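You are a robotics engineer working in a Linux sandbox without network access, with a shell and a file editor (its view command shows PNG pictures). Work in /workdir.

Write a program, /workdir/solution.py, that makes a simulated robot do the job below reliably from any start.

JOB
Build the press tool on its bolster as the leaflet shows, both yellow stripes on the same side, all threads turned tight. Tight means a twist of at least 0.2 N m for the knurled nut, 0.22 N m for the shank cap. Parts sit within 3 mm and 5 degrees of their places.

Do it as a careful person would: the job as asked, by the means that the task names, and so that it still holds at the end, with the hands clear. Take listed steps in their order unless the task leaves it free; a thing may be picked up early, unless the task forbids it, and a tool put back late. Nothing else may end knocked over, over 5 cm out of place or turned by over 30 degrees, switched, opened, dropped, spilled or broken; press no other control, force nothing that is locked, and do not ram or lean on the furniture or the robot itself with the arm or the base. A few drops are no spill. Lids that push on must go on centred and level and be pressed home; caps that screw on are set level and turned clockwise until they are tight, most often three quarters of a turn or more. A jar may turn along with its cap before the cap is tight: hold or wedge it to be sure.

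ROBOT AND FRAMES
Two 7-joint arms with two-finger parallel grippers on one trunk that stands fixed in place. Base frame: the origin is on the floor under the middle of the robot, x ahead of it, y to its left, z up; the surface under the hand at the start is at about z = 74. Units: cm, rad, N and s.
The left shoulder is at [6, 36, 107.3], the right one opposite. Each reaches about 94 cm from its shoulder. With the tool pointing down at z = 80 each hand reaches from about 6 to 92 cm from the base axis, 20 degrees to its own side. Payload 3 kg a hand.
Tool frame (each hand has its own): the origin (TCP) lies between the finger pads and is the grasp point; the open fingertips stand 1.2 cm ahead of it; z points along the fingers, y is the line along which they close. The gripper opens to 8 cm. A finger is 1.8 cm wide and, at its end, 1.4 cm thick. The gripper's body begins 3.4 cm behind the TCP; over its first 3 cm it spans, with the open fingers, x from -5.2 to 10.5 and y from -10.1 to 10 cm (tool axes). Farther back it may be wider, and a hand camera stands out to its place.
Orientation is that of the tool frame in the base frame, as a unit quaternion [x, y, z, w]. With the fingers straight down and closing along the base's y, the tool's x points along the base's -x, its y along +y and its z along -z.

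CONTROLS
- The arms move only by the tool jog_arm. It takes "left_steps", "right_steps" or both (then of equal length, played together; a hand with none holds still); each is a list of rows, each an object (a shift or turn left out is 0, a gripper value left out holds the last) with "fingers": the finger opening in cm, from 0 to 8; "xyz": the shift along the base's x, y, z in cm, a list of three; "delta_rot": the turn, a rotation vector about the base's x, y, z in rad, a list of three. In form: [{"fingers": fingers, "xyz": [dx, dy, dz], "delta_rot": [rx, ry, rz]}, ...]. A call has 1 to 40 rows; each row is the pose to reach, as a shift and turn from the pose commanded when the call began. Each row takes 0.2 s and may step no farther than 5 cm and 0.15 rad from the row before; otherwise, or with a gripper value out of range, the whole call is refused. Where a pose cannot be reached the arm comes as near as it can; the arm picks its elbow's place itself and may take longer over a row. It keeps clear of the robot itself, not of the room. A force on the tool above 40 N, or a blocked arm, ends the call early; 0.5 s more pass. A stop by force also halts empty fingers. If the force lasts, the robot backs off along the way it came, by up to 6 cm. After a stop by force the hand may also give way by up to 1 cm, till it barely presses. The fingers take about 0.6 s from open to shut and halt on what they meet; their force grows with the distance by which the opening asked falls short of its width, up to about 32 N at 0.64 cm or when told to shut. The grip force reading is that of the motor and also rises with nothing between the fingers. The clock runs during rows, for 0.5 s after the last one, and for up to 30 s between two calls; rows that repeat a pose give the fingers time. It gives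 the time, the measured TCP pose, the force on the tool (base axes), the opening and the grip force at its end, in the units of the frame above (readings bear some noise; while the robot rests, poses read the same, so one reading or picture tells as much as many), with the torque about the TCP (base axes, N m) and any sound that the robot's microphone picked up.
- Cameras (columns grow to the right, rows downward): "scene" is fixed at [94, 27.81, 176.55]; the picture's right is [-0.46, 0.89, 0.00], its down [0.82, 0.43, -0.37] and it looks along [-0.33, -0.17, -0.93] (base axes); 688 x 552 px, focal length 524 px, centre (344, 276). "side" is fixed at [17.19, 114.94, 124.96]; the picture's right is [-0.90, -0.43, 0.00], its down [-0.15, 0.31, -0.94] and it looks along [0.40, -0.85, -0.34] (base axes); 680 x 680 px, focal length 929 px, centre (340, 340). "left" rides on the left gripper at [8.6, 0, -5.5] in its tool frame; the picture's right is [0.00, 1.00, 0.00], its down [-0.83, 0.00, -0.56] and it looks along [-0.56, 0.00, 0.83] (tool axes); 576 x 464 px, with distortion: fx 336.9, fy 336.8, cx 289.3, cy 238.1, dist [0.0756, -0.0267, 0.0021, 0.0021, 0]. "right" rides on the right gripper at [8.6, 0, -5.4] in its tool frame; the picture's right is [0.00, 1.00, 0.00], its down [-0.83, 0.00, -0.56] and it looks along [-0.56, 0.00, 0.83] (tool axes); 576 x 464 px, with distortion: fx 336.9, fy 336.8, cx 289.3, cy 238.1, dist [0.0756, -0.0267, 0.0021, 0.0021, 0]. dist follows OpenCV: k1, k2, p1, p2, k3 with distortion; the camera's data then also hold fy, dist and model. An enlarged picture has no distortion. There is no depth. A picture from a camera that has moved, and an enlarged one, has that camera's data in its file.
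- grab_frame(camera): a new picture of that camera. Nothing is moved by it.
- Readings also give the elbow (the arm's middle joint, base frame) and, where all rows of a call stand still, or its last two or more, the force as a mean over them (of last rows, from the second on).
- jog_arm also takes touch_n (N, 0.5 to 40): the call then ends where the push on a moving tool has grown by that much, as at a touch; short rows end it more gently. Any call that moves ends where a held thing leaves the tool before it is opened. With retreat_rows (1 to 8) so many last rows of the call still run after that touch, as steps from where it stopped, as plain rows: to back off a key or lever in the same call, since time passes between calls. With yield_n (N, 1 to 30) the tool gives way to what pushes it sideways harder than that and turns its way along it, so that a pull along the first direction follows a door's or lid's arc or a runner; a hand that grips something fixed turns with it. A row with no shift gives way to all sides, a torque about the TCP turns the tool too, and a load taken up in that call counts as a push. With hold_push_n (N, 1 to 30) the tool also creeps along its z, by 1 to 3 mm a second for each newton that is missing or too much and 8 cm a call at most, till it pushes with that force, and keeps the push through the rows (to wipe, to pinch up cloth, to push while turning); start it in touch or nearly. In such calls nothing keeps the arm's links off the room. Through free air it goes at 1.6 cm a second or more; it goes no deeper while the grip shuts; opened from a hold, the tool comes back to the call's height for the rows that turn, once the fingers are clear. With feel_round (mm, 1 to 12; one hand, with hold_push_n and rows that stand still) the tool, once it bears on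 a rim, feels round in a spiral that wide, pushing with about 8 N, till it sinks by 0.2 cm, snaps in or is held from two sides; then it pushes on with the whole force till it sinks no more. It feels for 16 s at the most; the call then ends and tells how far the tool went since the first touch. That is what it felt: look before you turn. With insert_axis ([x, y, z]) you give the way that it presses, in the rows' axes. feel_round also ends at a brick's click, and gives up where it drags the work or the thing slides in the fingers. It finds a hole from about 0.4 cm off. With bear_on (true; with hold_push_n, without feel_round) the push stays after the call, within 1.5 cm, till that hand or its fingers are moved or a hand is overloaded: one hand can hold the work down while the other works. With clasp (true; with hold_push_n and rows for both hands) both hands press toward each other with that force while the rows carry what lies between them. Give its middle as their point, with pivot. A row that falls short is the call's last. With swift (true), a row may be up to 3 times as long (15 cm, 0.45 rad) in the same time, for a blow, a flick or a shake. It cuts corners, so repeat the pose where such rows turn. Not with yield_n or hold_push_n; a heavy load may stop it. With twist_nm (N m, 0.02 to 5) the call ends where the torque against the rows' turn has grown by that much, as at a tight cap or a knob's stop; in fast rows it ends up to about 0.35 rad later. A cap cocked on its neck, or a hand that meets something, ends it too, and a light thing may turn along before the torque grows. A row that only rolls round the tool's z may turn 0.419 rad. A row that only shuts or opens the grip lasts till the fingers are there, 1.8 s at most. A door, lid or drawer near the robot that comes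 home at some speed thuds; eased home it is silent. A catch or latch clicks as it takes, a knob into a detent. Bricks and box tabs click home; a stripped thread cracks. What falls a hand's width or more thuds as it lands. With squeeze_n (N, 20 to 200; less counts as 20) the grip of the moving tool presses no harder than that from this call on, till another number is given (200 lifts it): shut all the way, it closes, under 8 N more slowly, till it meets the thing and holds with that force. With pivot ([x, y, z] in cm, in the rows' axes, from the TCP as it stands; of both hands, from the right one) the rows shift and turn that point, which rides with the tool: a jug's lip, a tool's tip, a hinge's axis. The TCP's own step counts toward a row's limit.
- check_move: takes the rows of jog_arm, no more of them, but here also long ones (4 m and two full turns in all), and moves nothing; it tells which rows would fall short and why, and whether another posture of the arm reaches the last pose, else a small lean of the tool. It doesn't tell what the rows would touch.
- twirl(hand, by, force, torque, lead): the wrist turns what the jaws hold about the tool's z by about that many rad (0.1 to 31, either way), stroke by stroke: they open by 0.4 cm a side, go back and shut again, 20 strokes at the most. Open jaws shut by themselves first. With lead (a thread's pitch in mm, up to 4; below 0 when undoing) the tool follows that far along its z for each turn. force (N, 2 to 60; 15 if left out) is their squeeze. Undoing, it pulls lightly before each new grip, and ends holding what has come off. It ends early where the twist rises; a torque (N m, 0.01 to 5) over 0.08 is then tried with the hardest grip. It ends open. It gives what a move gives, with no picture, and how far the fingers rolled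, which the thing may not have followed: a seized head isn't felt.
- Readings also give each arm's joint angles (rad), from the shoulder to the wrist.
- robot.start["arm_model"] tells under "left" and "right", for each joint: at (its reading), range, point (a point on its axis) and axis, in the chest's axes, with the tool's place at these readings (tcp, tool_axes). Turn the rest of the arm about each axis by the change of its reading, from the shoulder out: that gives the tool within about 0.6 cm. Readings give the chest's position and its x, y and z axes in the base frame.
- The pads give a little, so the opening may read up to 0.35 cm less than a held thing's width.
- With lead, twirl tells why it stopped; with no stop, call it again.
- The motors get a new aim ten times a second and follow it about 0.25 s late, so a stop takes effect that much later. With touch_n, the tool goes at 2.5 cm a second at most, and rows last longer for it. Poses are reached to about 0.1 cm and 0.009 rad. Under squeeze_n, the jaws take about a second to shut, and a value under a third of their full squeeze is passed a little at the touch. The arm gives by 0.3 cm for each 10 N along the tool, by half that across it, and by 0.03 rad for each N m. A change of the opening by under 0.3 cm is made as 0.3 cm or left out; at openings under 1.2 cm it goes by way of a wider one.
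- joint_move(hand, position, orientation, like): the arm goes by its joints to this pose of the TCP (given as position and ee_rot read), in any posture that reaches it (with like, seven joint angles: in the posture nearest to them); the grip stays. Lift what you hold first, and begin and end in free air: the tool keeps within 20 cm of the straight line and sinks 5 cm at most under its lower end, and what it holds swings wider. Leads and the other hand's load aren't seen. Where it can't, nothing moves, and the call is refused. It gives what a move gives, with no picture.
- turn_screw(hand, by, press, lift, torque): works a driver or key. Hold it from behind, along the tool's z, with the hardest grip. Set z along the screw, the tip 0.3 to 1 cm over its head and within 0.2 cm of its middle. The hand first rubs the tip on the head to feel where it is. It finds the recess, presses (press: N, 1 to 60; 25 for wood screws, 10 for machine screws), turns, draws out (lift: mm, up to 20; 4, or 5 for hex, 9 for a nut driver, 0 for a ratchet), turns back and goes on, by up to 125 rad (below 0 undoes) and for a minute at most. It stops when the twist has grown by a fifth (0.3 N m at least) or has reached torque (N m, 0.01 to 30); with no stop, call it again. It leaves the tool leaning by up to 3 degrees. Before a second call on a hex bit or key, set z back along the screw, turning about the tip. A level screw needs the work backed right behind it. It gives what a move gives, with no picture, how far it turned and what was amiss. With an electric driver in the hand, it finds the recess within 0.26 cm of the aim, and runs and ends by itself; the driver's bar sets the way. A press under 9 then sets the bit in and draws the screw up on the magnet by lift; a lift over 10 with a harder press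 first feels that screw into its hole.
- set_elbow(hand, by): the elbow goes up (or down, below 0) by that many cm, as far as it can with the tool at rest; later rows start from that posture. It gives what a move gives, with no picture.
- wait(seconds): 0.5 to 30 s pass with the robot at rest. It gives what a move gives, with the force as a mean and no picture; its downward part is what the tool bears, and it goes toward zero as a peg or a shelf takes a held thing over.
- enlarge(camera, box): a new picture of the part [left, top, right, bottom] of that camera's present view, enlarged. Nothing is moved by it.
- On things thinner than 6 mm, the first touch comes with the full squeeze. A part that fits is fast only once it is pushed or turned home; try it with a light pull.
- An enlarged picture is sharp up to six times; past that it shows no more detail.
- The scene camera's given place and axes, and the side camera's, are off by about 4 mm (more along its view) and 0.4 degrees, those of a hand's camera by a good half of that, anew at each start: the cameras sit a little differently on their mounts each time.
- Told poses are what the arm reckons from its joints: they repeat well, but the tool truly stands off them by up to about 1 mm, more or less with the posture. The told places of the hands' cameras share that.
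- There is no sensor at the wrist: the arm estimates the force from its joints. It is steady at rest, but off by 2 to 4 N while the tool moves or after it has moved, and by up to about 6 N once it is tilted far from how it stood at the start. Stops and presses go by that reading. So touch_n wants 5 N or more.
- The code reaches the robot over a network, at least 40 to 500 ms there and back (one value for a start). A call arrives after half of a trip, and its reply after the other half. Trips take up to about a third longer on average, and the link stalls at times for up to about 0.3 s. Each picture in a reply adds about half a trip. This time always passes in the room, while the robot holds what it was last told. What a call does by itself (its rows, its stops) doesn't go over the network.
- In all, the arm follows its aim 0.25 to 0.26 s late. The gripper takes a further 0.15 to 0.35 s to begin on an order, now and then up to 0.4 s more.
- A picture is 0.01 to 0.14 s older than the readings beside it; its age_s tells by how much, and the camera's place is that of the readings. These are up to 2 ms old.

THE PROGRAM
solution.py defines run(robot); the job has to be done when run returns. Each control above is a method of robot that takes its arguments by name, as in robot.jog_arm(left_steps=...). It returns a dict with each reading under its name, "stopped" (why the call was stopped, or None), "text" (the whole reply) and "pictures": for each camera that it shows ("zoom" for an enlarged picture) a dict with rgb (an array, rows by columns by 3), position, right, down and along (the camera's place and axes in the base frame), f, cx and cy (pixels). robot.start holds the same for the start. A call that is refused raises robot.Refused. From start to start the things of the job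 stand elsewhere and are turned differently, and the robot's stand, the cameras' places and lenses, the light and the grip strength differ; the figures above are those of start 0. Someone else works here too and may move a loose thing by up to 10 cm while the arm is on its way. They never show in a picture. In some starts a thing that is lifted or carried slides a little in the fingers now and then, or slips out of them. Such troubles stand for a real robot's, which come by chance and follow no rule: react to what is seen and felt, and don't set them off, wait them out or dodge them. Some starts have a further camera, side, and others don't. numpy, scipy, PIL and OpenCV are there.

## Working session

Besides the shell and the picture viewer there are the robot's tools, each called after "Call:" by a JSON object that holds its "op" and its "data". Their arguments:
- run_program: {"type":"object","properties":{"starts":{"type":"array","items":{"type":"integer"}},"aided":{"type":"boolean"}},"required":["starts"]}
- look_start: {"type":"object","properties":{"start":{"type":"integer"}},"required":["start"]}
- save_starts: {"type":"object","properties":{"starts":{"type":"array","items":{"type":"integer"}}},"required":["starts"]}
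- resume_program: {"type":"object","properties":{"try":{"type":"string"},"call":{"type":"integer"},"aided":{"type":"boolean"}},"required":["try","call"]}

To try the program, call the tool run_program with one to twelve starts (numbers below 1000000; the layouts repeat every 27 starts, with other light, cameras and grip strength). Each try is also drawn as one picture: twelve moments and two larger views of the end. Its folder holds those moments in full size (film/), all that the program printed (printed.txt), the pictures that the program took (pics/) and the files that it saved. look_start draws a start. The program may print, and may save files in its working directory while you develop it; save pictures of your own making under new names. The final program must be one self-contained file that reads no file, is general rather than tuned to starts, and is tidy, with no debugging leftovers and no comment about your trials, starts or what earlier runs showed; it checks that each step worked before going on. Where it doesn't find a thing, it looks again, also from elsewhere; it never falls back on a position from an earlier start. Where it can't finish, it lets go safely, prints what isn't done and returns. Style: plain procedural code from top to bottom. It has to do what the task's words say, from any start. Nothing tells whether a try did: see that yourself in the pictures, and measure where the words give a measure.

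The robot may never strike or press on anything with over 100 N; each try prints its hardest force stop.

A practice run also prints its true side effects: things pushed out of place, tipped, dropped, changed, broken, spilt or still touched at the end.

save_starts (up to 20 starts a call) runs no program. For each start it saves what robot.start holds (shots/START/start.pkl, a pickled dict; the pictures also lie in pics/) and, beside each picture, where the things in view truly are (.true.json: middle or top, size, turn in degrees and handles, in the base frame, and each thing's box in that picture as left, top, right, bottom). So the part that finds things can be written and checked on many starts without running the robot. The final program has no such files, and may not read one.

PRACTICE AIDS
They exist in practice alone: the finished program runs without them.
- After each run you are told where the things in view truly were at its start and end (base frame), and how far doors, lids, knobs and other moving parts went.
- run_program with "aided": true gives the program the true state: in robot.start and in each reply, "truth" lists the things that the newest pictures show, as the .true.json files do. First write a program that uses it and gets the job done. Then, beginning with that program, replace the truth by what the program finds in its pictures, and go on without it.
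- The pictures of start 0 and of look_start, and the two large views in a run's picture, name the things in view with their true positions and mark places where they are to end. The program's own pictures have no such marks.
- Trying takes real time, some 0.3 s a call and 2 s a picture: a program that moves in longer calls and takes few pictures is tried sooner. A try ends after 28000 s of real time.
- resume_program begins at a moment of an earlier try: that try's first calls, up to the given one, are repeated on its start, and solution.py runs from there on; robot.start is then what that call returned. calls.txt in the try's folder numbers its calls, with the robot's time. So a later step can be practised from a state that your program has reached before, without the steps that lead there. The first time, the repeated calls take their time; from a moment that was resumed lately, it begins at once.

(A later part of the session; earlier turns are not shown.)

```bash
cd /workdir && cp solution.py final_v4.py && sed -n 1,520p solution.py
```

```text
"""Builds the press tool on its bolster, step by step as the leaflet shows.

Lengths are in cm and angles in rad. A pose is a 4 x 4 matrix in the robot's base frame; the
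frame of a part has its origin in the middle of the part's underside.
"""
from contextlib import suppress
from itertools import combinations
from types import SimpleNamespace

import cv2
import numpy as np
from numpy.linalg import inv, norm
from scipy.spatial.transform import Rotation


# ---------------------------------------------------------------- poses

def turn(vector):
    return Rotation.from_rotvec(vector).as_matrix()


def frame(position=(0, 0, 0), rotation=None):
    pose = np.eye(4)
    pose[:3, 3] = position
    if rotation is not None:
        pose[:3, :3] = rotation
    return pose


def level(x, y, z, yaw=0.0):
    return frame((x, y, z), turn((0, 0, yaw)))


def nudge(change):
    return frame(change[:3], turn(change[3:]))


def shifted(pose, shift):
    return frame(shift) @ pose


def raised(pose, height):
    return shifted(pose, (0, 0, height))


def carry(pose, points):
    return np.asarray(points, float) @ pose[:3, :3].T + pose[:3, 3]


def turn_between(a, b):
    """The rotation vector, in base axes, that takes pose a to pose b."""
    return Rotation.from_matrix(b[:3, :3] @ a[:3, :3].T).as_rotvec()


def yaw_of(pose):
    return np.arctan2(pose[1, 0], pose[0, 0])


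def is_upright(pose):
    return pose[2, 2] > 0.7


def is_sideways(pose):
    return abs(pose[2, 2]) < 0.7


def wrap(angle):
    return (angle + np.pi) % (2 * np.pi) - np.pi


def grid(*axes):
    return np.stack(np.meshgrid(*axes, indexing="ij"), -1).reshape(-1, len(axes))


def span(half, step):
    count = int(round(half / step))
    return np.arange(-count, count + 1) * step


# ---------------------------------------------------------------- the parts

def rod(radius, foot, top, chamfer, x=0.0, y=0.0):
    return "rod", x, y, radius, radius, radius, foot, top, chamfer


def bore(radius, foot, top, chamfer, x=0.0, y=0.0):
    return "bore", x, y, radius, radius, radius, foot, top, chamfer


def slab(length, width, corner, foot, top, chamfer, x=0.0, y=0.0):
    return "slab", x, y, length / 2, width / 2, corner, foot, top, chamfer


SIDES = (-1, 1)
PILLAR_X, PIN_X, STUD_Y, DOWEL_Y, THICK_Y, THIN_Y = 6.8, 2.7, 0.6, -1.6, 0.9, -1.2


def pin_bores(top, chamfer, xs=(-PIN_X, PIN_X)):
    return [bore(radius, 0, top, chamfer, x, y) for x in xs for radius, y in ((0.435, STUD_Y), (0.515, DOWEL_Y))]


def punch_bores(thick, thin, top, chamfer):
    return [bore(thick, 0, top, chamfer, 0, THICK_Y), bore(thin, 0, top, chamfer, 0, THIN_Y)]


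SHAPES = {
    "bolster": [slab(18, 9, 0.8, 0, 2.4, 0.08)] + punch_bores(0.78, 0.38, 2.4, 0.1) + [
        piece for s in SIDES for piece in (
            rod(1.5, 2.3, 3.8, 0.1, s * PILLAR_X), bore(0.795, 0.8, 3.8, 0.155, s * PILLAR_X),
            rod(0.4, 2.275, 7.0, 0.125, s * PIN_X, STUD_Y), bore(0.5, 0.8, 2.4, 0.1, s * PIN_X, DOWEL_Y))],
    "rack": [slab(24, 5.5, 0.3, 0, 2.8, 0.08)],
    "leaflet": [slab(29.7, 42, 0.01, -0.3, 0, 0)],
    "dowel": [rod(0.5, 0, 4.6, 0.15)],
    "die plate": [slab(7.6, 5.6, 0.3, 0, 1.4, 0.06)] + pin_bores(1.4, 0.09) + punch_bores(1.12, 0.72, 1.4, 0.06),
    "large button": [rod(1.1, 0, 1.4, 0.1), bore(0.71, 0, 1.4, 0.03)],
    "small button": [rod(0.7, 0, 1.4, 0.1), bore(0.31, 0, 1.4, 0.03)],
    "guide": [slab(2.2, 5.6, 0.3, 0, 0.8, 0.06)] + pin_bores(0.8, 0.11, xs=(0,)),
    "stripper": [slab(7.6, 5.6, 0.3, 0, 1.0, 0.06)] + pin_bores(1.0, 0.13) + punch_bores(0.74, 0.34, 1.0, 0.13),
    "nut": [rod(0.96, 0, 0.6, 0.07), rod(1.235, 0.39, 1.7, 0.09), bore(0.43, 0, 1.7, 0.065)],
    "pillar": [rod(0.8, 0, 11.4, 0.25)],
    "spring": [rod(1.4, 0, 5.0, 0.12), bore(0.845, 0, 5.0, 0.12)],
    "punch plate": [slab(17.2, 5.2, 1.0, 0, 1.6, 0.1), rod(2.2, 1.44, 2.8, 0.16)] + punch_bores(0.71, 0.31, 2.8, 0.13)
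    + [bore(0.82, 0, 1.6, 0.0, s * PILLAR_X) for s in SIDES],
    "thick punch": [rod(0.7, 0, 6.9, 0.08), rod(0.95, 6.76, 7.8, 0.05)],
    "thin punch": [rod(0.3, 0, 6.9, 0.08), rod(0.6, 6.76, 7.8, 0.05)],
    "cap": [rod(2.7, 0, 2.6, 0.12), rod(1.25, 2.45, 5.4, 0.15)],
}
ROUND = {kind for kind, shape in SHAPES.items() if shape[0][0] == "rod"}
HEIGHT = {kind: max(piece[7] for piece in shape) for kind, shape in SHAPES.items()}
RADIUS = {kind: max(piece[3] if kind in ROUND else np.hypot(piece[3], piece[4]) for piece in shape)
          for kind, shape in SHAPES.items()}


def middle_of(kind, pose):
    return carry(pose, (0, 0, HEIGHT[kind] / 2))


def flipped(kind, pose):
    return pose @ frame((0, 0, HEIGHT[kind]), turn((0, np.pi, 0)))


def extents_of(kind, rotation):
    """How far a part reaches from its middle along the three axes, when it is turned so by quarter turns."""
    halves = [RADIUS[kind]] * 2 if kind in ROUND else SHAPES[kind][0][3:5]
    return np.abs(rotation) @ (*halves, HEIGHT[kind] / 2)


def rests_of(kind):
    """The poses in which a dropped part can come to rest, with its middle over the origin."""
    yaws = [0] if kind in ROUND else [0, np.pi / 2, -np.pi / 2]
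    rotations = [turn((0, np.pi / 2, 0)) @ turn((0, 0, yaw)) for yaw in yaws]
    rotations += [np.eye(3)] + [turn((0, np.pi, 0))] * (kind == "nut")
    return [frame((0, 0, extents_of(kind, rotation)[2]), rotation) @ frame((0, 0, -HEIGHT[kind] / 2))
            for rotation in rotations]


def shape_at(kind, at):
    return [(form, x + at[0], y + at[1], half_x, half_y, corner, foot + at[2], top + at[2], chamfer)
            for form, x, y, half_x, half_y, corner, foot, top, chamfer in SHAPES[kind]]


def build_on(kind, at):
    """Makes a part that sits at this place on the bolster a piece of the bolster's shape."""
    SHAPES["bolster"] += shape_at(kind, at)
    HEIGHT["bolster"] = max(HEIGHT["bolster"], at[2] + HEIGHT[kind])


def outside_outline(piece, points):
    """How far the points lie outside the piece's outline as seen from above (below 0: inside)."""
    _, x, y, half_x, half_y, corner = piece[:6]
    dx = np.abs(points[..., 0] - x) - half_x + corner
    dy = np.abs(points[..., 1] - y) - half_y + corner
    return np.hypot(np.maximum(dx, 0), np.maximum(dy, 0)) + np.minimum(np.maximum(dx, dy), 0) - corner


def depth_inside(shape, points):
    """How far the points lie inside the shape (below 0: outside)."""
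    solid = np.full(points.shape[:-1], np.inf)
    hollow = solid.copy()
    for piece in shape:
        foot, top, chamfer = piece[6:]
        side = outside_outline(piece, points)
        end = np.maximum(foot - points[..., 2], points[..., 2] - top)
        if piece[0] == "bore":
            hollow = np.minimum(hollow, np.maximum(side - np.clip(end + chamfer, 0, chamfer), end - 0.1))
        else:
            solid = np.minimum(solid, np.maximum(np.maximum(side, end), (side + end + chamfer) * 0.707))
    return -np.maximum(solid, -hollow)


def lines(segments, spacing):
    """Points along straight segments, and the segments' directions there."""
    points, directions = [], []
    for a, b in np.asarray(segments, float):
        count = max(3, int(norm(b - a) / spacing))
        points.append(np.linspace(a, b, count))
        directions.append(np.tile((b - a) / norm(b - a), (count, 1)))
    return np.vstack(points), np.vstack(directions)


def rim(piece, grow, z):
    """Points and directions of the edge that runs round a piece at the height z."""
    kind, x, y, half_x, half_y, corner = piece[:6]
    if kind == "slab":
        a, b = half_x - corner, half_y - corner
        segments = [[(x - a, y + s * (half_y + grow), z), (x + a, y + s * (half_y + grow), z)] for s in SIDES]
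        segments += [[(x + s * (half_x + grow), y - b, z), (x + s * (half_x + grow), y + b, z)] for s in SIDES]
        return lines(segments, 0.25 + half_x / 40)
    angle = np.linspace(0, 2 * np.pi, int(20 + 14 * half_x), endpoint=False)
    cos, sin, zero = np.cos(angle), np.sin(angle), np.zeros(len(angle))
    return np.c_[x + (half_x + grow) * cos, y + (half_x + grow) * sin, zero + z], np.c_[-sin, cos, zero]


def edges_of(shape, eye):
    """All edges of a shape, with the outlines that its rods show toward the eye."""
    found = []
    for piece in shape:
        kind, x, y, radius, _, _, foot, top, chamfer = piece
        face, below_face = (top, top - chamfer) if eye[2] > foot else (foot, foot + chamfer)
        if kind == "bore":
            levels = {(chamfer, face), (0, below_face)}
        else:
            levels = {(-chamfer, face), (0, top - chamfer), (0, foot + chamfer)}
        found += [rim(piece, grow, z) for grow, z in sorted(levels)]
        if kind == "rod":
            facing = np.arctan2(eye[1] - y, eye[0] - x)
            spread = np.arccos(min(1.0, radius / (np.hypot(eye[0] - x, eye[1] - y) + 1e-9)))
            flanks = [(x + radius * np.cos(facing + s * spread), y + radius * np.sin(facing + s * spread))
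                      for s in SIDES]
            found.append(lines([[(*at, foot + chamfer + 0.1), (*at, top - chamfer - 0.1)] for at in flanks], 0.2))
    return np.vstack([part[0] for part in found]), np.vstack([part[1] for part in found])


# The leaflet's steps: each part, and its place in the bolster's frame.
STEPS = (
    [("dowel", (s * PIN_X, DOWEL_Y, 0.8)) for s in SIDES]
    + [("die plate", (0, 0, 2.4)), ("large button", (0, THICK_Y, 2.4)), ("small button", (0, THIN_Y, 2.4))]
    + [("guide", (s * PIN_X, 0, 3.8)) for s in SIDES] + [("stripper", (0, 0, 4.6))]
    + [("nut", (s * PIN_X, STUD_Y, 5.6)) for s in SIDES]
    + [("pillar", (s * PILLAR_X, 0, 0.8)) for s in SIDES] + [("spring", (s * PILLAR_X, 0, 3.8)) for s in SIDES]
    + [("punch plate", (0, 0, 8.8)), ("thick punch", (0, THICK_Y, 4.8)), ("thin punch", (0, THIN_Y, 4.8))]
    + [("cap", (0, 0, 10.5))])


# ---------------------------------------------------------------- fitting shapes to pictures

RAY_STEPS = np.r_[0.04, 0.08, 0.14, 0.22, np.arange(0.35, 4, 0.2), np.arange(4, 14, 0.35)]


def as_view(picture, correction=np.eye(4)):
    """An enlarged picture with its camera's corrected pose."""
    axes = Rotation.from_matrix(np.c_[picture["right"], picture["down"], picture["along"]]).as_matrix()
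    rgb = np.asarray(picture["rgb"])
    return SimpleNamespace(
        rgb=rgb, camera=frame(picture["position"], axes) @ correction, f=picture["f"],
        centre=np.array([picture["cx"] - 0.5, picture["cy"] - 0.5]), size=np.array(rgb.shape[1::-1]),
        tones=cv2.GaussianBlur(20 * np.sqrt(rgb.astype(np.float32) + 8), (0, 0), 0.8))


def project(view, points):
    local = (points - view.camera[:3, 3]) @ view.camera[:3, :3]
    return local[..., :2] / np.maximum(local[..., 2:], 0.1) * view.f + view.centre


def in_picture(view, pixels, border=4):
    return ((pixels > border) & (pixels < view.size - 1 - border)).all(-1)


def pixels_per_cm(view, point):
    return view.f / norm(point - view.camera[:3, 3])


def sample(image, pixels):
    pixels = pixels.astype(np.float32)
    return cv2.remap(image, pixels[..., 0], pixels[..., 1], cv2.INTER_LINEAR, borderMode=cv2.BORDER_REPLICATE)


def hidden(shape, points, eye):
    """Which points the shape hides from the eye, all given in the shape's frame."""
    rays = (eye - points) / norm(eye - points, axis=1, keepdims=True)
    marched = points[:, None] + rays[:, None] * RAY_STEPS[:, None]
    low = np.min([(p[1] - p[3], p[2] - p[4], p[6]) for p in shape], 0)
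    high = np.max([(p[1] + p[3], p[2] + p[4], p[7]) for p in shape], 0)
    near = ((marched > low) & (marched < high)).all(-1)
    blocked = np.zeros(near.shape, bool)
    blocked[near] = depth_inside(shape, marched[near]) > 0.008
    return blocked.any(1)


def visible_edges(shape, pose, view, others=()):
    """The shape's edges (in its own frame) that nothing hides. others holds (shape, pose) pairs."""
    points, directions = edges_of(shape, carry(inv(pose), view.camera[:3, 3]))
    for other, other_pose in [(shape, pose), *others]:
        into = inv(other_pose)
        seen = ~hidden(other, carry(into @ pose, points), carry(into, view.camera[:3, 3]))
        points, directions = points[seen], directions[seen]
    return points, directions


def project_edges(view, pose, edges):
    """The pixels of edge points, and the edges' normals in the picture."""
    pixels = project(view, carry(pose, edges[0]))
    along = project(view, carry(pose, edges[0] + 0.01 * edges[1])) - pixels
    along /= norm(along, axis=1, keepdims=True) + 1e-12
    return pixels, along[:, ::-1] * (1, -1)


def strength_of(gradient):
    return np.clip((gradient - 1.5) / (gradient + 3), 0, 1)


def snap(view, pixels, normals, reach):
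    """For each point, the offset along its normal to a clear edge nearby, and that edge's strength."""
    steps = np.arange(-int(reach) - 3, int(reach) + 4)
    across = pixels[:, None] + normals[:, None] * steps[:, None]
    along = normals[:, None, ::-1] * (1, -1)
    profile = sum(sample(view.tones, across + along * t) for t in range(-2, 3)) / 5
    gradient = norm(profile[:, 2:] - profile[:, :-2], axis=2) / 2
    before, here, after = gradient[:, :-2], gradient[:, 1:-1], gradient[:, 2:]
    peak = (here >= before) & (here > after)
    offset = steps[2:-2] + peak * 0.5 * (before - after) / np.minimum(before - 2 * here + after, -1e-6)
    strength = peak * strength_of(here) * in_picture(view, pixels)[:, None]
    best = np.arange(len(pixels)), (strength * np.exp(-0.5 * (offset / (0.6 * reach)) ** 2)).argmax(1)
    return offset[best], strength[best]


def settle(sights, pose, axes, slack, first_reach=0.15):
    """Draws a pose onto the pictures' edges. sights holds (view, edges) pairs; slack tells how far
    the pose may be off along and about the given axes. Gives the pose and how well the edges bear it out."""
    sights = [(view, edges) for view, edges in sights if len(edges[0])]
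    change, seen, borne = np.zeros(6), 0, 0.0
    local, stiffness = inv(axes) @ pose, np.diag(1 / np.square(slack))
    for reach in first_reach * np.array([1, 1, 0.6, 0.6, 0.35, 0.35, 0.2, 0.2, 0.2]):
        pose = axes @ nudge(change) @ local
        hessian, pull, seen, borne = stiffness.copy(), -stiffness @ change, 0, 0.0
        probes = [axes @ nudge(change + 1e-5 * unit) @ local for unit in np.eye(6)]
        for view, edges in sights:
            pixels, normals = project_edges(view, pose, edges)
            reach_px = max(2.0, reach * pixels_per_cm(view, pose[:3, 3]))
            offset, strength = snap(view, pixels, normals, reach_px)
            weight = 0.4 * strength / (1 + (offset / (0.5 * reach_px)) ** 2) / (1 + (reach_px / 6) ** 2)
            slope = np.stack([((project(view, carry(probe, edges[0])) - pixels) * normals).sum(1) / 1e-5
                              for probe in probes], 1)
            hessian += slope.T @ (slope * weight[:, None])
            pull += slope.T @ (weight * offset)
            seen += in_picture(view, pixels).sum()
            borne += (np.minimum(2 * strength, 1) * np.exp(-0.5 * (offset / max(1.2, 0.5 * reach_px)) ** 2)).sum()
        change = change + np.linalg.solve(hessian, pull)
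    return axes @ nudge(change) @ local, borne / max(seen, 25)


def edge_maps(view, blur):
    """For each of eight directions, how clearly the picture shows an edge across it within blur pixels."""
    dx, dy = cv2.Sobel(view.tones, cv2.CV_32F, 1, 0) / 8, cv2.Sobel(view.tones, cv2.CV_32F, 0, 1) / 8
    a = cv2.blur((dx * dx - dy * dy).sum(2), (3, 3))
    b = cv2.blur((2 * dx * dy).sum(2), (3, 3))
    size = 2 * int(np.ceil(blur)) + 1
    disc = cv2.getStructuringElement(cv2.MORPH_ELLIPSE, (size, size))
    maps = []
    for angle in np.arange(8) * np.pi / 4:
        aligned = np.float32(np.cos(angle)) * a + np.float32(np.sin(angle)) * b
        across = np.maximum(aligned - 0.6 * np.hypot(a, b), 0) / 0.4
        maps.append(cv2.blur(cv2.dilate(strength_of(np.sqrt(across)), disc), (size, size)))
    return np.pad(np.array(maps), ((0, 0), (1, 1), (1, 1)), constant_values=0.1)


def score_shifts(view, maps, pose, edges, shifts):
    """How well the picture's edge maps bear out the edges, for each shift of the pose."""
    if len(edges[0]) == 0:
        return np.zeros(len(shifts))
    keep = np.linspace(0, len(edges[0]) - 1, min(len(edges[0]), 240)).astype(int)
    _, normals = project_edges(view, pose, (edges[0][keep], edges[1][keep]))
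    sector = np.rint(np.arctan2(normals[:, 1], normals[:, 0]) / np.pi * 8).astype(int) % 8
    pixels = project(view, carry(pose, edges[0][keep]) + shifts[:, None])
    pixels = np.clip(np.rint(pixels).astype(int) + 1, 0, view.size + 1)
    return maps[sector, pixels[..., 1], pixels[..., 0]].mean(1)


def search(view, tries, shifts, step):
    """Tries each (pose, edges) pair at each shift, and gives the poses with their scores, best first."""
    maps = edge_maps(view, 0.5 * step * pixels_per_cm(view, tries[0][0][:3, 3]))
    results = []
    for pose, edges in tries:
        scores = score_shifts(view, maps, pose, edges, shifts)
        results.append((scores.max(), shifted(pose, shifts[scores.argmax()])))
    return sorted(results, key=lambda result: -result[0])


def fit_resting(kind, pose, view, doubt, yaw_doubt, others=(), z_slack=0.1):
    """Finds a part that stands or lies as in the pose, within doubt of its place and yaw_doubt of its yaw."""
    shape, middle = SHAPES[kind], frame(middle_of(kind, pose))
    size = max(RADIUS[kind], HEIGHT[kind] / 2 * is_sideways(pose))
    yaw_doubt = 0 if kind in ROUND and not is_sideways(pose) else yaw_doubt
    step = max(0.06, doubt / 16, yaw_doubt * size / 30)
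    tries = [middle @ level(0, 0, 0, yaw) @ inv(middle) @ pose for yaw in span(yaw_doubt, 1.5 * step / size)]
    edges = visible_edges(shape, pose, view, others)
    tries = [(turned, edges if yaw_doubt < 0.3 else visible_edges(shape, turned, view, others)) for turned in tries]
    results = [found for _, found in search(view, tries, grid(span(doubt, step), span(doubt, step), [0]), step)]
    slack = np.array([1, 1, z_slack, 0.003, 0.003, 0.1 if yaw_doubt else 1e-5])
    fits = []
    for found in results[:1] + [other for other in results if norm(turn_between(results[0], other)) > 1][:1]:
        for reach in (2 * step, 0.1):
            sights = [(view, visible_edges(shape, found, view, others))]
            found, support = settle(sights, found, frame(found[:3, 3]), slack, reach)
        fits.append((found, support))
    found, support = max(fits, key=lambda fit: fit[1])
    return frame(found[:3, 3], turn(turn_between(pose, found) * (0, 0, 1)) @ pose[:3, :3]), support


# ---------------------------------------------------------------- the arms

HANDS = ("left", "right")
SIDE_OF = {"left": 1, "right": -1}
POINT_DOWN = np.diag([-1.0, 1.0, -1.0])
ROLL_MIDDLE = 0.785

rig = SimpleNamespace(robot=None, readings=None, shoulder={}, mount={}, correction={}, lens={}, load=None)


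class Trouble(Exception):
    """A step did not work."""


def check(condition, trouble):
    if not condition:
        raise Trouble(trouble)


def order(control, **arguments):
    reply = getattr(rig.robot, control)(**arguments)
    if "left_position" in reply:
        rig.readings = reply
    return reply


def reading(hand, name):
    return np.array(rig.readings[f"{hand}_{name}"])


def tool_pose(hand):
    return frame(reading(hand, "position"), Rotation.from_quat(reading(hand, "ee_rot")).as_matrix())


def camera_pose(picture):
    axes = np.c_[picture["right"], picture["down"], picture["along"]]
    return frame(picture["position"], Rotation.from_matrix(axes).as_matrix())


def set_up(robot):
    rig.robot, rig.readings = robot, robot.start
    for hand in HANDS:
        rig.shoulder[hand] = np.add(robot.start["chest position"], robot.start["arm_model"][hand]["point"][0])
        rig.lens[hand] = robot.start["pictures"][hand]
        rig.mount[hand] = inv(tool_pose(hand)) @ camera_pose(rig.lens[hand])
        rig.correction[hand] = np.eye(4)
    rig.lens["scene"] = robot.start["pictures"]["scene"]
    rig.correction["scene"] = np.eye(4)


def hand_pose(position, yaw, tilt=0.0):
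    """A tool pose. The camera is on the side opposite to the yaw; tilt swings the fingers away from it."""
    return frame(position, turn((0, 0, yaw)) @ turn((0, -tilt, 0)) @ POINT_DOWN)


def bearing(hand, position):
    """The direction in which a place lies from the hand's shoulder."""
    return np.arctan2(position[1] - rig.shoulder[hand][1], position[0] - rig.shoulder[hand][0])


def lean_and_yaw(hand, pose):
    """Splits the tool's orientation into a lean and a yaw, counted the way the wrist can roll."""
    axis = np.cross((0, 0, -1), pose[:3, 2])
    lean = axis / (norm(axis) + 1e-12) * np.arctan2(norm(axis), -pose[2, 2])
    middle = bearing(hand, pose[:3, 3]) - SIDE_OF[hand] * ROLL_MIDDLE
    return lean, middle + wrap(yaw_of(turn(-lean) @ pose[:3, :3] @ POINT_DOWN) - middle)


def path_between(hand, start, goal, stride):
    (lean_a, yaw_a), (lean_b, yaw_b) = lean_and_yaw(hand, start), lean_and_yaw(hand, goal)
    swing = np.hypot(norm(lean_b - lean_a), yaw_b - yaw_a)
    count = int(max(1, np.ceil(norm(goal[:3, 3] - start[:3, 3]) / stride), np.ceil(swing / 0.13)))
    return [frame(start[:3, 3] + share * (goal[:3, 3] - start[:3, 3]),
                  turn(lean_a + share * (lean_b - lean_a)) @ turn((0, 0, yaw_a + share * (yaw_b - yaw_a))) @ POINT_DOWN)
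            for share in np.arange(1, count + 1) / count]


def move(hand, *goals, stride=4.0, fingers=None, **options):
    """Takes the tool through the goals in straight lines. Gives why it was stopped, or None."""
    path = [tool_pose(hand)]
    for goal in goals:
        path += path_between(hand, path[-1], goal, stride)
    start = path.pop(0)
    while path:
        rows = []
        while path and len(rows) < 40 and norm(turn_between(start, path[0])) < 2.9:
            pose = path.pop(0)
            rows.append({"xyz": (pose[:3, 3] - start[:3, 3]).tolist(), "delta_rot": turn_between(start, pose).tolist()})
        if fingers is not None:
            rows[0]["fingers"] = float(fingers)
        stopped = jog(hand, rows, **options)
        if stopped or miss(hand, pose) > 1.5:
            return stopped or "the arm fell short"
        start = tool_pose(hand)
    return None


def go(hand, *goals, **options):
    """A move that must not be stopped."""
    stopped = move(hand, *goals, **options)
    check(not stopped, stopped)


def miss(hand, goal):
    """How far the tool is from the goal; a rad counts as 10 cm."""
    pose = tool_pose(hand)
    return max(norm(goal[:3, 3] - pose[:3, 3]), 10 * norm(turn_between(pose, goal)))


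def jog(hand, rows, **options):
    return order("jog_arm", **{f"{hand}_steps": rows}, **options)["stopped"]
```

```bash
cd /workdir && sed -n 520,1020p solution.py
```

```text
    return order("jog_arm", **{f"{hand}_steps": rows}, **options)["stopped"]


def set_fingers(hand, opening):
    return jog(hand, [{"fingers": float(opening)}])


# ---------------------------------------------------------------- looking

FINGER_EDGES = np.array([
    [[0.889, 0.940, -0.500], [0.882, 0.943, 0.850]], [[0.887, 1.435, -0.499], [0.886, 1.422, 0.851]],
    [[0.758, 0.101, 1.054], [0.773, 1.251, 1.068]], [[-0.866, 0.080, -0.544], [-0.873, 0.680, -0.557]],
    [[0.750, 0.800, -0.594], [-0.750, 0.798, -0.597]], [[-0.895, 0.849, -0.692], [-0.990, 1.388, -1.606]],
    [[0.920, 1.606, -0.691], [0.985, 2.282, -1.810]]])


def look(camera, point, radius):
    """An enlarged view of what lies within the radius of the point."""
    lens = rig.lens[camera]
    pose = camera_pose(lens) if camera == "scene" else tool_pose(camera) @ rig.mount[camera]
    local = carry(inv(pose @ rig.correction[camera]), point)
    size = np.array(lens["rgb"].shape[1::-1])
    matrix = np.array([[lens["f"], 0, lens["cx"]], [0, lens.get("fy", lens["f"]), lens["cy"]], [0, 0, 1]])
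    middle = cv2.projectPoints(local[None], np.zeros(3), np.zeros(3), matrix, lens.get("dist", np.zeros(5)))[0].ravel()
    half = size * np.clip(lens["f"] * radius / max(local[2], 1) / size[1], 1 / 12, 1 / 2)
    middle = np.clip(middle, half, size - half)
    picture = order("enlarge", camera=camera, box=np.rint(np.r_[middle - half, middle + half]).astype(int).tolist())
    view = as_view(picture["pictures"]["zoom"], rig.correction[camera])
    if camera != "scene":
        view.tool = view.camera @ inv(rig.mount[camera] @ rig.correction[camera])
    return view


def calibrate(hand):
    """Finds how the hand's camera truly sits, from where it sees the fingers."""
    sights = []
    for opening in (2.5, 8.0):
        set_fingers(hand, opening)
        order("wait", seconds=0.5)
        half = reading(hand, "gripper_width") / 2
        for side in SIDES:
            view = look(hand, carry(tool_pose(hand), (0.3, side * (half + 1), 0)), 2.2)
            sights.append((view, lines((FINGER_EDGES + (0, half, 0)) * (1, side, 1), 0.08)))
    tool = view.tool
    shifts = grid(span(0.96, 0.08), span(0.8, 0.08), span(0.96, 0.08)) @ tool[:3, :3].T
    scores = sum(score_shifts(view, edge_maps(view, 6), tool, edges, shifts) for view, edges in sights)
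    fingers = shifted(tool, shifts[scores.argmax()])
    for reach in (0.08, 0.04):
        axes = fingers @ inv(tool) @ view.camera
        fingers, support = settle(sights, fingers, axes, [1, 1, 1, 0.004, 0.004, 0.004], reach)
    if support > 0.5:
        rig.correction[hand] = inv(rig.mount[hand]) @ inv(fingers) @ view.camera


# ---------------------------------------------------------------- finding the things on the bench

BENCH_FROM, BENCH_TO, BENCH_EDGE = np.array([38.0, -78.0]), np.array([110.0, 78.0]), 44.0
LEAFLET_LEAN = frame(rotation=turn((0, -np.pi / 3, 0))) @ frame((29.7 / 2, 0, 0))
RACK_SLOTS = {"pillar": (-10, -5.5), "dowel": (-1.2, 2.4), "thin punch": (6,), "thick punch": (10,)}
RACK_FLOOR = 0.8
LARGEST_FIRST = ("bolster", "punch plate", "rack", "stripper", "die plate", "cap", "spring", "pillar", "thick punch",
                 "guide", "nut", "large button", "dowel", "thin punch", "small button")

# What is known of the bench. mirages are things that the scene camera showed but a hand did not find; untouched is
# that camera's first picture, and first holds the parts' poses in it; taken is the pose from which a part was last
# picked up; over tells how far over its place the present step's part stands, once it is on the bolster.
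bench = SimpleNamespace(height=74.0, things=[], mirages=[], untouched=None, first=[], taken=np.eye(4), bolster=None,
                        hand=None, over=np.inf)


def flat_edges(view, z, cell):
    """The view's edges laid onto the level plane at the height z, as the cosine and sine of twice their direction."""
    lens = np.array([[view.f, 0, view.centre[0]], [0, view.f, view.centre[1]], [0, 0, 1]])
    plane = lens @ view.camera[:3, :3].T @ np.c_[(0.1, 0, 0), (0, 0.1, 0), np.r_[BENCH_FROM, z] - view.camera[:3, 3]]
    size = np.rint((BENCH_TO - BENCH_FROM) / 0.1).astype(int)
    tones, free = (cv2.warpPerspective(image, plane, size, flags=cv2.INTER_LINEAR | cv2.WARP_INVERSE_MAP)
                   for image in (view.tones, view.free))
    dx, dy = cv2.Sobel(tones, cv2.CV_32F, 1, 0) / 8, cv2.Sobel(tones, cv2.CV_32F, 0, 1) / 8
    field = np.dstack([(dx * dx - dy * dy).sum(2), (2 * dx * dy).sum(2)])
    power = norm(field, axis=2) + 1e-6
    field *= (strength_of(np.sqrt(power)) / power * cv2.erode(free, np.ones((5, 5))))[..., None]
    return cv2.resize(field, None, fx=0.1 / cell, fy=0.1 / cell, interpolation=cv2.INTER_AREA)


def rims_from_above(shape):
    """The points and directions of the shape's upper rims, by their height."""
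    rims = {}
    for piece in shape:
        points, directions = rim(piece, 0, piece[7])
        open_above = depth_inside(shape, points + (0, 0, 0.15)) < -0.05
        if open_above.any():
            rims.setdefault(piece[7], []).append(np.c_[points, directions][open_above])
    return {z: np.vstack(found) for z, found in rims.items()}


def peaks(scores, count, apart):
    """The rows and columns of the highest scores that lie so far apart."""
    scores, found = scores.copy(), []
    for _ in range(count):
        found.append(np.unravel_index(scores.argmax(), scores.shape))
        cv2.circle(scores, (int(found[-1][1]), int(found[-1][0])), apart, -1e9, -1)
    return found


def likely_poses(view, kind, shape, count):
    """The poses on the table at which the shape's upper rims best match the view's edges."""
    cell, rims = max(0.1, RADIUS[kind] / 45), rims_from_above(shape)
    half = int(RADIUS[kind] / cell) + 3
    fields = {z: flat_edges(view, bench.height + z, cell) for z in rims}
    best, best_yaw = -np.inf, 0.0
    for yaw in [0.0] if kind in ROUND else span(np.pi, 2.5 * cell / RADIUS[kind]):
        scores = 0
        for z, edges in rims.items():
            columns, rows = np.rint(carry(level(0, 0, 0, yaw), edges[:, :3])[:, :2] / cell).astype(int).T + half
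            angle = 2 * (np.arctan2(edges[:, 4], edges[:, 3]) + yaw)
            template = np.zeros((2 * half + 1, 2 * half + 1, 2), np.float32)
            np.add.at(template, (rows, columns), -np.c_[np.cos(angle), np.sin(angle)])
            scores = scores + cv2.matchTemplate(fields[z], cv2.GaussianBlur(template, (0, 0), 0.7), cv2.TM_CCORR)
        best, best_yaw = np.maximum(best, scores), np.where(scores > best, yaw, best_yaw)
    best[:, :max(0, int((BENCH_EDGE - BENCH_FROM[0]) / cell) - half)] = -1e9
    corner = BENCH_FROM + (half + 0.5) * cell - 0.05
    return [level(*(corner + cell * np.array([column, row])), bench.height, best_yaw[row, column])
            for row, column in peaks(best, count, half)]


def new_spots(view, size):
    """The places where the scene shows edges that it did not show at first, apart from the arms and known things."""
    now = SimpleNamespace(**{**vars(view), "free": np.ones_like(view.free)})
    for hand in HANDS:
        joints = np.vstack([reading(hand, "elbow"), carry(tool_pose(hand), [(0, 0, -WRIST_BEHIND), (0, 0, -6)])])
        thickness = int(30 * pixels_per_cm(now, joints[1]))
        cv2.polylines(now.free, [project(now, joints).astype(np.int32)], False, 0, thickness)
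    for thing in bench.things:
        if all(norm(thing.pose - pose) > 1.5 for pose in bench.first):
            cover(now, thing)
    before = SimpleNamespace(**{**vars(now), "tones": bench.untouched})
    now, before = (norm(flat_edges(picture, bench.height + 1, 0.1), axis=2) for picture in (now, before))
    new = cv2.GaussianBlur(np.maximum(now - cv2.dilate(before, np.ones((5, 5))) - 0.1, 0), (0, 0), 7 * size)
    new[:, :int((BENCH_EDGE - BENCH_FROM[0]) / 0.1)] = 0
    return [level(*(BENCH_FROM + 0.1 * np.array([column, row])), bench.height)
            for row, column in peaks(new, 6 * new.any(), int(20 * size))]


def on_its_floor(view, kind, pose):
    """Takes a part that seems to be on the table along the line of sight onto the flat thing it is on, if any."""
    ray = view.camera[:3, 3] - middle_of(kind, pose)
    for thing in bench.things:
        piece = SHAPES[thing.kind][0]
        lifted = shifted(pose, ray * piece[7] / ray[2])
        over = outside_outline(piece, carry(inv(thing.pose), middle_of(kind, lifted))) < 0
        if over and thing.kind not in ROUND and is_upright(thing.pose):
            return lifted
    return pose


def fallen_poses(view, kind):
    """The poses in which a dropped part best matches what is new in the scene."""
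    size, poses = max(RADIUS[kind], HEIGHT[kind] / 2), []
    for spot in new_spots(view, size):
        close = look("scene", carry(spot, (0, 0, 1)), size + 2.5)
        fits = [fit_resting(kind, spot @ rest, close, 1.2 + size / 3, np.pi, z_slack=1e-4) for rest in rests_of(kind)]
        pose = on_its_floor(view, kind, max(fits, key=lambda fit: fit[1])[0])
        # A plate's faces look alike, so one on its edge is taken to have turned least since it was picked up.
        ways = [pose] if kind in ROUND or is_upright(pose) else [pose, flipped(kind, pose)]
        poses.append(min(ways, key=lambda way: norm(turn_between(bench.taken, way))))
    return poses


def cover(view, thing):
    """Leaves a known thing out of further searches in the view."""
    for piece in SHAPES[thing.kind]:
        outline = np.vstack([rim(piece, 0.25, z)[0] for z in piece[6:8]])
        cv2.fillConvexPoly(view.free, cv2.convexHull(project(view, carry(thing.pose, outline)).astype(np.int32)), 0)


def note_down(view, kind, pose):
    bench.things.append(SimpleNamespace(kind=kind, pose=pose))
    cover(view, bench.things[-1])


def things_of(kind):
    return [thing for thing in bench.things if thing.kind == kind]


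def shapes_near(pose):
    return [(SHAPES[thing.kind], thing.pose) for thing in bench.things if norm(thing.pose[:2, 3] - pose[:2, 3]) < 18]


def find_leaflet(view):
    edges = rim(SHAPES["leaflet"][0], 0, 0)
    tries = [(level(92, 0, bench.height, yaw) @ LEAFLET_LEAN, edges) for yaw in span(0.6, 0.03)]
    pose = search(view, tries, grid(span(16, 0.8), span(32, 0.8), [0]), 0.8)[0][1]
    pose, support = settle([(view, edges)], pose, frame(pose[:3, 3]), [1, 1, 0.1, 0.003, 0.003, 0.1], 0.6)
    if support > 0.35:
        note_down(view, "leaflet", pose)


def overview(camera):
    """All that the camera sees; the scene is put together from four enlarged pictures."""
    count = 2 if camera == "scene" else 1
    height, width = np.array(rig.lens[camera]["rgb"].shape[:2]) // count
    tiles = [[order("enlarge", camera=camera, box=[int(x), int(y), int(x + width), int(y + height)])["pictures"]["zoom"]
              for x in np.arange(count) * width] for y in np.arange(count) * height]
    rgb = np.vstack([np.hstack([tile["rgb"] for tile in row]) for row in tiles])
    view = as_view({**tiles[0][0], "rgb": rgb}, rig.correction[camera])
    view.free = np.pad(np.ones(view.size[::-1] - 6, np.uint8), 3)
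    return view


def look_at(camera, kind, pose, margin):
    return look(camera, middle_of(kind, pose), min(12, max(RADIUS[kind], 0.4 * HEIGHT[kind])) + margin)


def confirm(camera, kind, pose):
    """Looks closely at a likely pose. Gives the true pose there, either way round, and its support."""
    view = look_at(camera, kind, pose, 1.0)
    built_on = kind == "bolster" and bench.bolster and norm(bench.bolster.pose - pose) < 1
    turns = [0] if kind in ROUND or kind == "rack" or built_on or not is_upright(pose) else [0, np.pi]
    fits = [fit_resting(kind, pose @ level(0, 0, 0, yaw), view, 0.8, 0.08, shapes_near(pose), 1e-4) for yaw in turns]
    return max(fits, key=lambda fit: fit[1])


def find_things(camera, wanted, earlier=()):
    """Looks for the wanted kinds that aren't on the list of things yet: where the earlier things were,
    in the rack, all over the table, and at last fallen over."""
    view = overview(camera)
    if bench.untouched is None:
        bench.untouched = view.tones
    for thing in bench.things:
        cover(view, thing)
    if not things_of("leaflet"):
        find_leaflet(view)
    for source in ("earlier", "anywhere"):
        for kind in LARGEST_FIRST:
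            slots = [rack.pose @ level(x, 0, RACK_FLOOR)
                     for rack in things_of("rack") for x in RACK_SLOTS.get(kind, ())]
            pick_out(camera, view, kind, wanted, slots)
            lacking = wanted.count(kind) - len(things_of(kind))
            if source == "earlier":
                pick_out(camera, view, kind, wanted, [thing.pose for thing in earlier if thing.kind == kind])
            elif lacking > 0:
                pins = [piece for pin in RACK_SLOTS if pin in wanted and kind == "rack"
                        for x in RACK_SLOTS[pin] for piece in shape_at(pin, (x, 0, RACK_FLOOR))]
                pick_out(camera, view, kind, wanted, likely_poses(view, kind, SHAPES[kind] + pins, lacking + 1))
    for kind in LARGEST_FIRST:
        if camera == "scene" and kind in GRIPS and len(things_of(kind)) < wanted.count(kind):
            pick_out(camera, view, kind, wanted, fallen_poses(view, kind))


def pick_out(camera, view, kind, wanted, poses):
    """Puts those of the poses on the list of things at which a wanted part truly stands."""
    if len(things_of(kind)) >= wanted.count(kind):
        return
    poses = [pose for pose in poses if in_picture(view, project(view, pose[:3, 3]))]
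    mirages = [thing for thing in bench.mirages if thing.kind == kind and camera == "scene"]
    needed = 0.42 if kind in ("rack", "bolster") else 0.7 if kind in RACK_SLOTS else 0.6
    for pose, support in sorted((confirm(camera, kind, pose) for pose in poses), key=lambda fit: -fit[1]):
        known = any(norm(thing.pose[:2, 3] - pose[:2, 3]) < RADIUS[kind] and is_upright(thing.pose) == is_upright(pose)
                    for thing in things_of(kind) + mirages)
        if support > needed and not known and len(things_of(kind)) < wanted.count(kind):
            note_down(view, kind, pose)


# ---------------------------------------------------------------- planning grips

# For each kind: the TCP's height over the part's foot, and the widths at which the fingers can take it,
# by the turn of the tool against the part.
GRIPS = {
    "dowel": (4.0, {0: 1.0}), "die plate": (1.32, {0: 5.6, np.pi: 5.6}),
    "large button": (1.8, {0: 2.2}), "small button": (1.8, {0: 1.4}),
    "guide": (1.3, {0: 5.6, np.pi: 5.6, np.pi / 2: 2.2, -np.pi / 2: 2.2}),
    "stripper": (1.3, {0: 5.6, np.pi: 5.6}), "nut": (1.6, {0: 2.45}), "pillar": (10.3, {0: 1.6}),
    "spring": (5.3, {0: 2.8}), "punch plate": (1.35, {0: 5.2, np.pi: 5.2}),
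    "thick punch": (7.8, {0: 1.9}), "thin punch": (7.8, {0: 1.2}), "cap": (4.6, {0: 2.5}),
}
TILTS = np.radians([0, 6, -6, 12, -12, 18, -18, 23, -23, -27, -31, -36])
ROUGH_TILTS = np.r_[TILTS, np.radians([27, -41, -46, -50])]
YAWS = np.arange(36) * np.pi / 18
TIP, PAD_HALF = 1.2, 0.88
WRIST_BEHIND, WRIST_ASIDE, ARM_LENGTH = 20.7, 8.8, 71.94
PLAY = 0.6


def box_points(xs, ys, zs):
    """Points on the surface of a box."""
    points = grid(*[np.linspace(low, high, int(np.ceil((high - low) / step)) + 1)
                    for (low, high), step in ((xs, 0.6), (ys, 0.6), (zs, 1.5))])
    return points[((points == points.min(0)) | (points == points.max(0))).any(1)]


HAND_POINTS = np.vstack([
    box_points((-1.8, 1.8), (-10.1, 10.1), (-8.5, -3.4)), box_points((-2.9, 2.9), (-10.1, 10.1), (-10, -8.5)),
    box_points((-5.2, -1.8), (-1.8, 1.8), (-9, -4.5)), box_points((4.5, 7.3), (-1.0, 1.0), (-8.5, -7.0)),
    box_points((7.3, 10.6), (-1.7, 1.7), (-7.7, -4.5))])
FINGER_POINTS = np.vstack([
    box_points((-0.9, 0.9), (0, 1.45), (-0.6, TIP)), box_points((-1.05, 1.05), (0.8, 2.7), (-3.4, -1.2))])


def open_for(width):
    return min(8.0, width + 2 * PLAY)


def wrist_of(hand, pose):
    """Where the middle of the wrist is when the tool has this pose."""
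    hub = carry(pose, (0, 0, -WRIST_BEHIND))
    toward = rig.shoulder[hand] - hub
    toward -= pose[:3, 2] * (toward @ pose[:3, 2])
    return hub + WRIST_ASIDE * toward / norm(toward)


def strain(hand, pose):
    """How near the arm is to its limits in this pose; infinite if it is beyond them."""
    spare = ARM_LENGTH - norm(wrist_of(hand, pose) - rig.shoulder[hand])
    roll = abs(lean_and_yaw(hand, pose)[1] - bearing(hand, pose[:3, 3]) + SIDE_OF[hand] * ROLL_MIDDLE)
    if spare < 0.35 or roll > 2.7:
        return np.inf
    return 0.5 * max(0, 2.5 - spare) ** 2 + 4 * max(0, roll - 1.8) ** 2 + 0.03 * roll


def room_for(points, radii, things):
    """The least gap between spheres and the things, taken as solid down to the table."""
    gap = np.inf
    for thing in things:
        local = carry(inv(thing.pose), points)
        beyond = np.maximum(local[:, 2] - HEIGHT[thing.kind], norm(local[:, :2], axis=1) - RADIUS[thing.kind])
        near = beyond - radii < 2
        for piece in SHAPES[thing.kind] if near.any() else ():
            if piece[0] != "bore":
                side = outside_outline(piece, local[near])
                over = np.maximum(local[near, 2] - piece[7], -2 - local[near, 2])
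                distance = np.hypot(np.maximum(side, 0), np.maximum(over, 0)) + np.minimum(np.maximum(side, over), 0)
                gap = min(gap, (distance - radii[near]).min())
    return gap


def cost_of(hand, pose, opening, things):
    """How awkward and cramped the tool pose is; infinite if it is out of reach or meets something."""
    cost = strain(hand, pose) + strain(hand, raised(pose, 14)) / 4
    if cost == np.inf:
        return cost
    fingers = carry(pose, np.vstack([(FINGER_POINTS + (0, opening / 2, 0)) * (1, side, 1) for side in SIDES]))
    if room_for(fingers + (0, 0, 0.25), np.zeros(len(fingers)), things) < 0.2:
        return np.inf
    wrist = wrist_of(hand, pose)
    forearm = (rig.shoulder[hand] - wrist) / norm(rig.shoulder[hand] - wrist)
    links = np.vstack([carry(pose, [(0, 0, -z) for z in (14.5, 18, 22)]), wrist + np.outer([0, 5, 10], forearm)])
    points = np.vstack([fingers + (0, 0, 1.2), carry(pose, HAND_POINTS), links])
    radii = np.r_[np.zeros(len(points) - 6), 5.0, 5.5, 5.5, 6.0, 6.0, 6.0]
    gap = min(room_for(points, radii, things), (points[:, 2] - radii).min() - bench.height)
    return cost + 3 * max(0, 1.2 - gap) ** 2 if gap > 0.2 else np.inf


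def tips_below(tool):
    """How far the lowest corner of the fingertips is below the TCP."""
    return -TIP * tool[2, 2] + PAD_HALF * abs(tool[2, 0])


def way_of(grip, width, cost, skew=0.0, rest=np.eye(4), lean=np.eye(4)):
    """A way to carry a part. grip is the tool's pose in the part's frame, width what the fingers meet, and skew the
    angle by which they turn the part as they close. rest is the pose against its goal in which the part ends up,
    and lean the pose against that one in which it is let go."""
    return SimpleNamespace(grip=grip, width=width, cost=cost, skew=skew, rest=rest, lean=lean)


def grips_of(kind, tilt, rough=False):
    """The ways to hold a standing part with that tilt. Rough grips (askew, with the fingers wide open, or round
    the punch plate's boss) only do for setting it down elsewhere."""
    height, widths = GRIPS[kind]
    if height < 2:
        height += tips_below(hand_pose((0, 0, 0), 0, tilt)) - TIP
    ways = [(height, yaw, width, 0, 0) for yaw, width in widths.items()]
    if rough and kind not in ROUND:
        ways += [(height, yaw, width / np.cos(skew) + 2 * PAD_HALF * np.tan(abs(skew)), skew, 18 * abs(skew))
                 for yaw, width in widths.items() for skew in (-0.44, -0.22, 0.22, 0.44)]
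        ways += [(height, np.pi / 2 * side, 7.6, 0, 3) for side in SIDES if kind in ("die plate", "stripper")]
        ways += [(height + 1.56, yaw, 4.4, 0, 5) for yaw in YAWS[::3] if kind == "punch plate"]
    return [way_of(hand_pose((0, 0, z), yaw, tilt), width, cost + 12 * abs(tilt), skew)
            for z, yaw, width, skew, cost in ways]


def rightings_of(kind, pose):
    """The ways to tip a fallen part a quarter turn toward upright: the hand meets it leaning over one end, and swings
    till it is near enough to drop onto the other. Failing those, it is only laid down where there is more room."""
    toward = pose[:2, 2 if is_sideways(pose) else 0]
    heading = turn((0, 0, np.arctan2(toward[1], toward[0])))
    half_length, half_width, depth = extents_of(kind, heading.T @ pose[:3, :3])
    width = GRIPS[kind][1][0] if kind in ROUND else 2 * half_width
    lying = frame((half_length, 0, depth)) @ inv(frame(middle_of(kind, pose), heading)) @ pose
    tipping = np.arctan2(depth, half_length)
    ways = []
    for angle, short, cost in ((np.pi / 2, 0, 0), (np.pi / 2, tipping / 4, 1), (np.pi / 2, tipping / 2, 2), (0, 0, 30)):
        end = nudge([0, 0, 0, 0, -angle, 0]) @ lying
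        rest = np.eye(4) if is_upright(end) else frame((0, 0, end[2, 3]), end[:3, :3])
        for yaw, tilt in grid([0, np.pi], ROUGH_TILTS):
            tool = hand_pose((max(half_length, 2 * half_length - 1.2), 0, 0), yaw, tilt)
            tool = raised(tool, max(depth, 2 * depth - 2.4, tips_below(tool) + 0.1))
            swing = nudge([0, 0, 0, 0, short - angle, 0])
            swing = raised(swing, max(0, tips_below(swing @ tool) + 0.1 - (swing @ tool)[2, 3]))
            last_tilt = np.arccos(np.clip(-(swing @ tool)[2, 2], -1, 1))
            if last_tilt < 0.95 and width < 7.7:
                ways.append(way_of(inv(lying) @ tool, width, cost + 6 * (tilt ** 2 + last_tilt ** 2),
                                   rest=rest, lean=inv(end) @ swing @ lying))
    return ways


def ways_to_carry(kind, pose, rough):
    if is_upright(pose):
        return [way for tilt in (ROUGH_TILTS if rough else TILTS) for way in grips_of(kind, tilt, rough)]
    return rightings_of(kind, pose) if rough else []


def best_turn(hand, kind, pose, grip, width, things):
    """The cheapest tool pose for a grip on a part, and its cost. A round one that stands may be met from any side."""
    poses = [pose @ level(0, 0, 0, yaw) @ grip for yaw in (YAWS if kind in ROUND and not is_sideways(pose) else [0])]
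    costs = [cost_of(hand, tool, open_for(width), things) for tool in poses]
    return min(costs), poses[int(np.argmin(costs))]


def can_hold(kind, pose, rough, things):
    """Whether any hand has the reach and the room to hold a part at this pose."""
    return any(best_turn(hand, kind, pose @ level(0, 0, 0, way.skew), way.grip, way.width, things)[0] < np.inf
               for way in ways_to_carry(kind, pose, rough) for hand in HANDS)


def plan_carry(kind, start, goal, things, hands=HANDS):
    """The best way for one hand to take a part from the start to the goal, or None."""
    best = None
    for way in sorted(ways_to_carry(kind, start, goal[2, 3] < bench.height + 0.4), key=lambda way: way.cost):
        if best and way.cost >= best.total:
            break
        for hand in hands:
            pick_cost, pick = best_turn(hand, kind, start @ level(0, 0, 0, way.skew), way.grip, way.width, things)
            if pick_cost < np.inf:
                put_cost, put = best_turn(hand, kind, goal, way.rest @ way.lean @ way.grip, way.width, things)
                total = way.cost + pick_cost + put_cost
                if total < (best.total if best else np.inf):
                    best = SimpleNamespace(hand=hand, pick=pick, put=put, goal=goal, total=total, **vars(way))
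    return best


def free_spots(kind, things):
    """A few places on the table, well apart, where a part can be set down; the roomiest first."""
    spots = grid(np.arange(54, 75, 2.0), np.arange(-40, 41, 2.0), [bench.height])
    gaps = np.min([outside_outline(piece, carry(inv(thing.pose), spots)) - 0.3 * piece[7]
                   for thing in things for piece in SHAPES[thing.kind]], 0) - RADIUS[kind]
    merit = np.where(gaps > 0.8, np.minimum(gaps, 7) - 0.04 * np.abs(spots[:, 1]), -np.inf)
    chosen = []
    while len(chosen) < 8 and merit.max() > -np.inf:
        chosen.append(spots[merit.argmax()])
        merit[norm(spots - chosen[-1], axis=1) < 7] = -np.inf
    return chosen


def plan_stopover(kind, start, goal, things):
    """A carry to a free place on the table from which the part can go on to the goal, or None."""
    if not can_hold(kind, goal, False, things) or not can_hold(kind, start, True, things):
        return None
    best, least = None, np.inf
    for rank, spot in enumerate(free_spots(kind, bench.things)):
        for yaw in YAWS[:1] if kind in ROUND else YAWS[::4]:
            onward = plan_carry(kind, level(*spot, yaw), goal, things)
            there = onward and plan_carry(kind, start, level(*spot, yaw), things)
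            if there and there.total + 2 * onward.total + 0.5 * rank < least:
                best, least = there, there.total + 2 * onward.total + 0.5 * rank
        if least < 30 and rank >= 2:
            break
    return best


def plan_press(kind, pose, things):
    """The hand and the tool pose at which the shut fingertips bear on the middle of a part's top."""
    options = []
    for tilt in TILTS:
        touch = hand_pose((0, 0, HEIGHT[kind]), 0, tilt) @ frame((-PAD_HALF * np.sign(tilt), 0, -TIP))
        for hand in HANDS:
            for yaw in YAWS:
                tool = pose @ level(0, 0, 0, yaw) @ touch
                options.append((cost_of(hand, tool, 0, things) + 12 * abs(tilt) + (hand != bench.hand), hand, tool))
        cost, hand, tool = min(options, key=lambda option: option[0])
        if cost < 12 * abs(tilt) + 2:
            break
    check(cost < np.inf, f"no hand can press on the {kind}")
    return hand, tool


def plan_strokes(kind, pose, things):
    """The hand, its first pose and the clockwise stroke with which a threaded part is best turned."""
    options = []
    for tilt in TILTS:
        way = grips_of(kind, tilt)[0]
        for hand in HANDS:
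            tools = [pose @ level(0, 0, 0, yaw) @ way.grip for yaw in YAWS]
            costs = np.array([cost_of(hand, tool, open_for(way.width), things) for tool in tools])
            for count in (17, 13, 10, 7, 5):
                worst = np.max([np.roll(costs, shift) for shift in range(count + 1)], 0)
                cost = worst.min() + 12 * abs(tilt) + 30 / count + (hand != bench.hand)
                options.append((cost, hand, tools[worst.argmin()], count * YAWS[1]))
        cost, hand, tool, stroke = min(options, key=lambda option: option[0])
        if cost < 12 * abs(tilt) + 4:
            break
    check(cost < np.inf, f"no hand can turn the {kind}")
```

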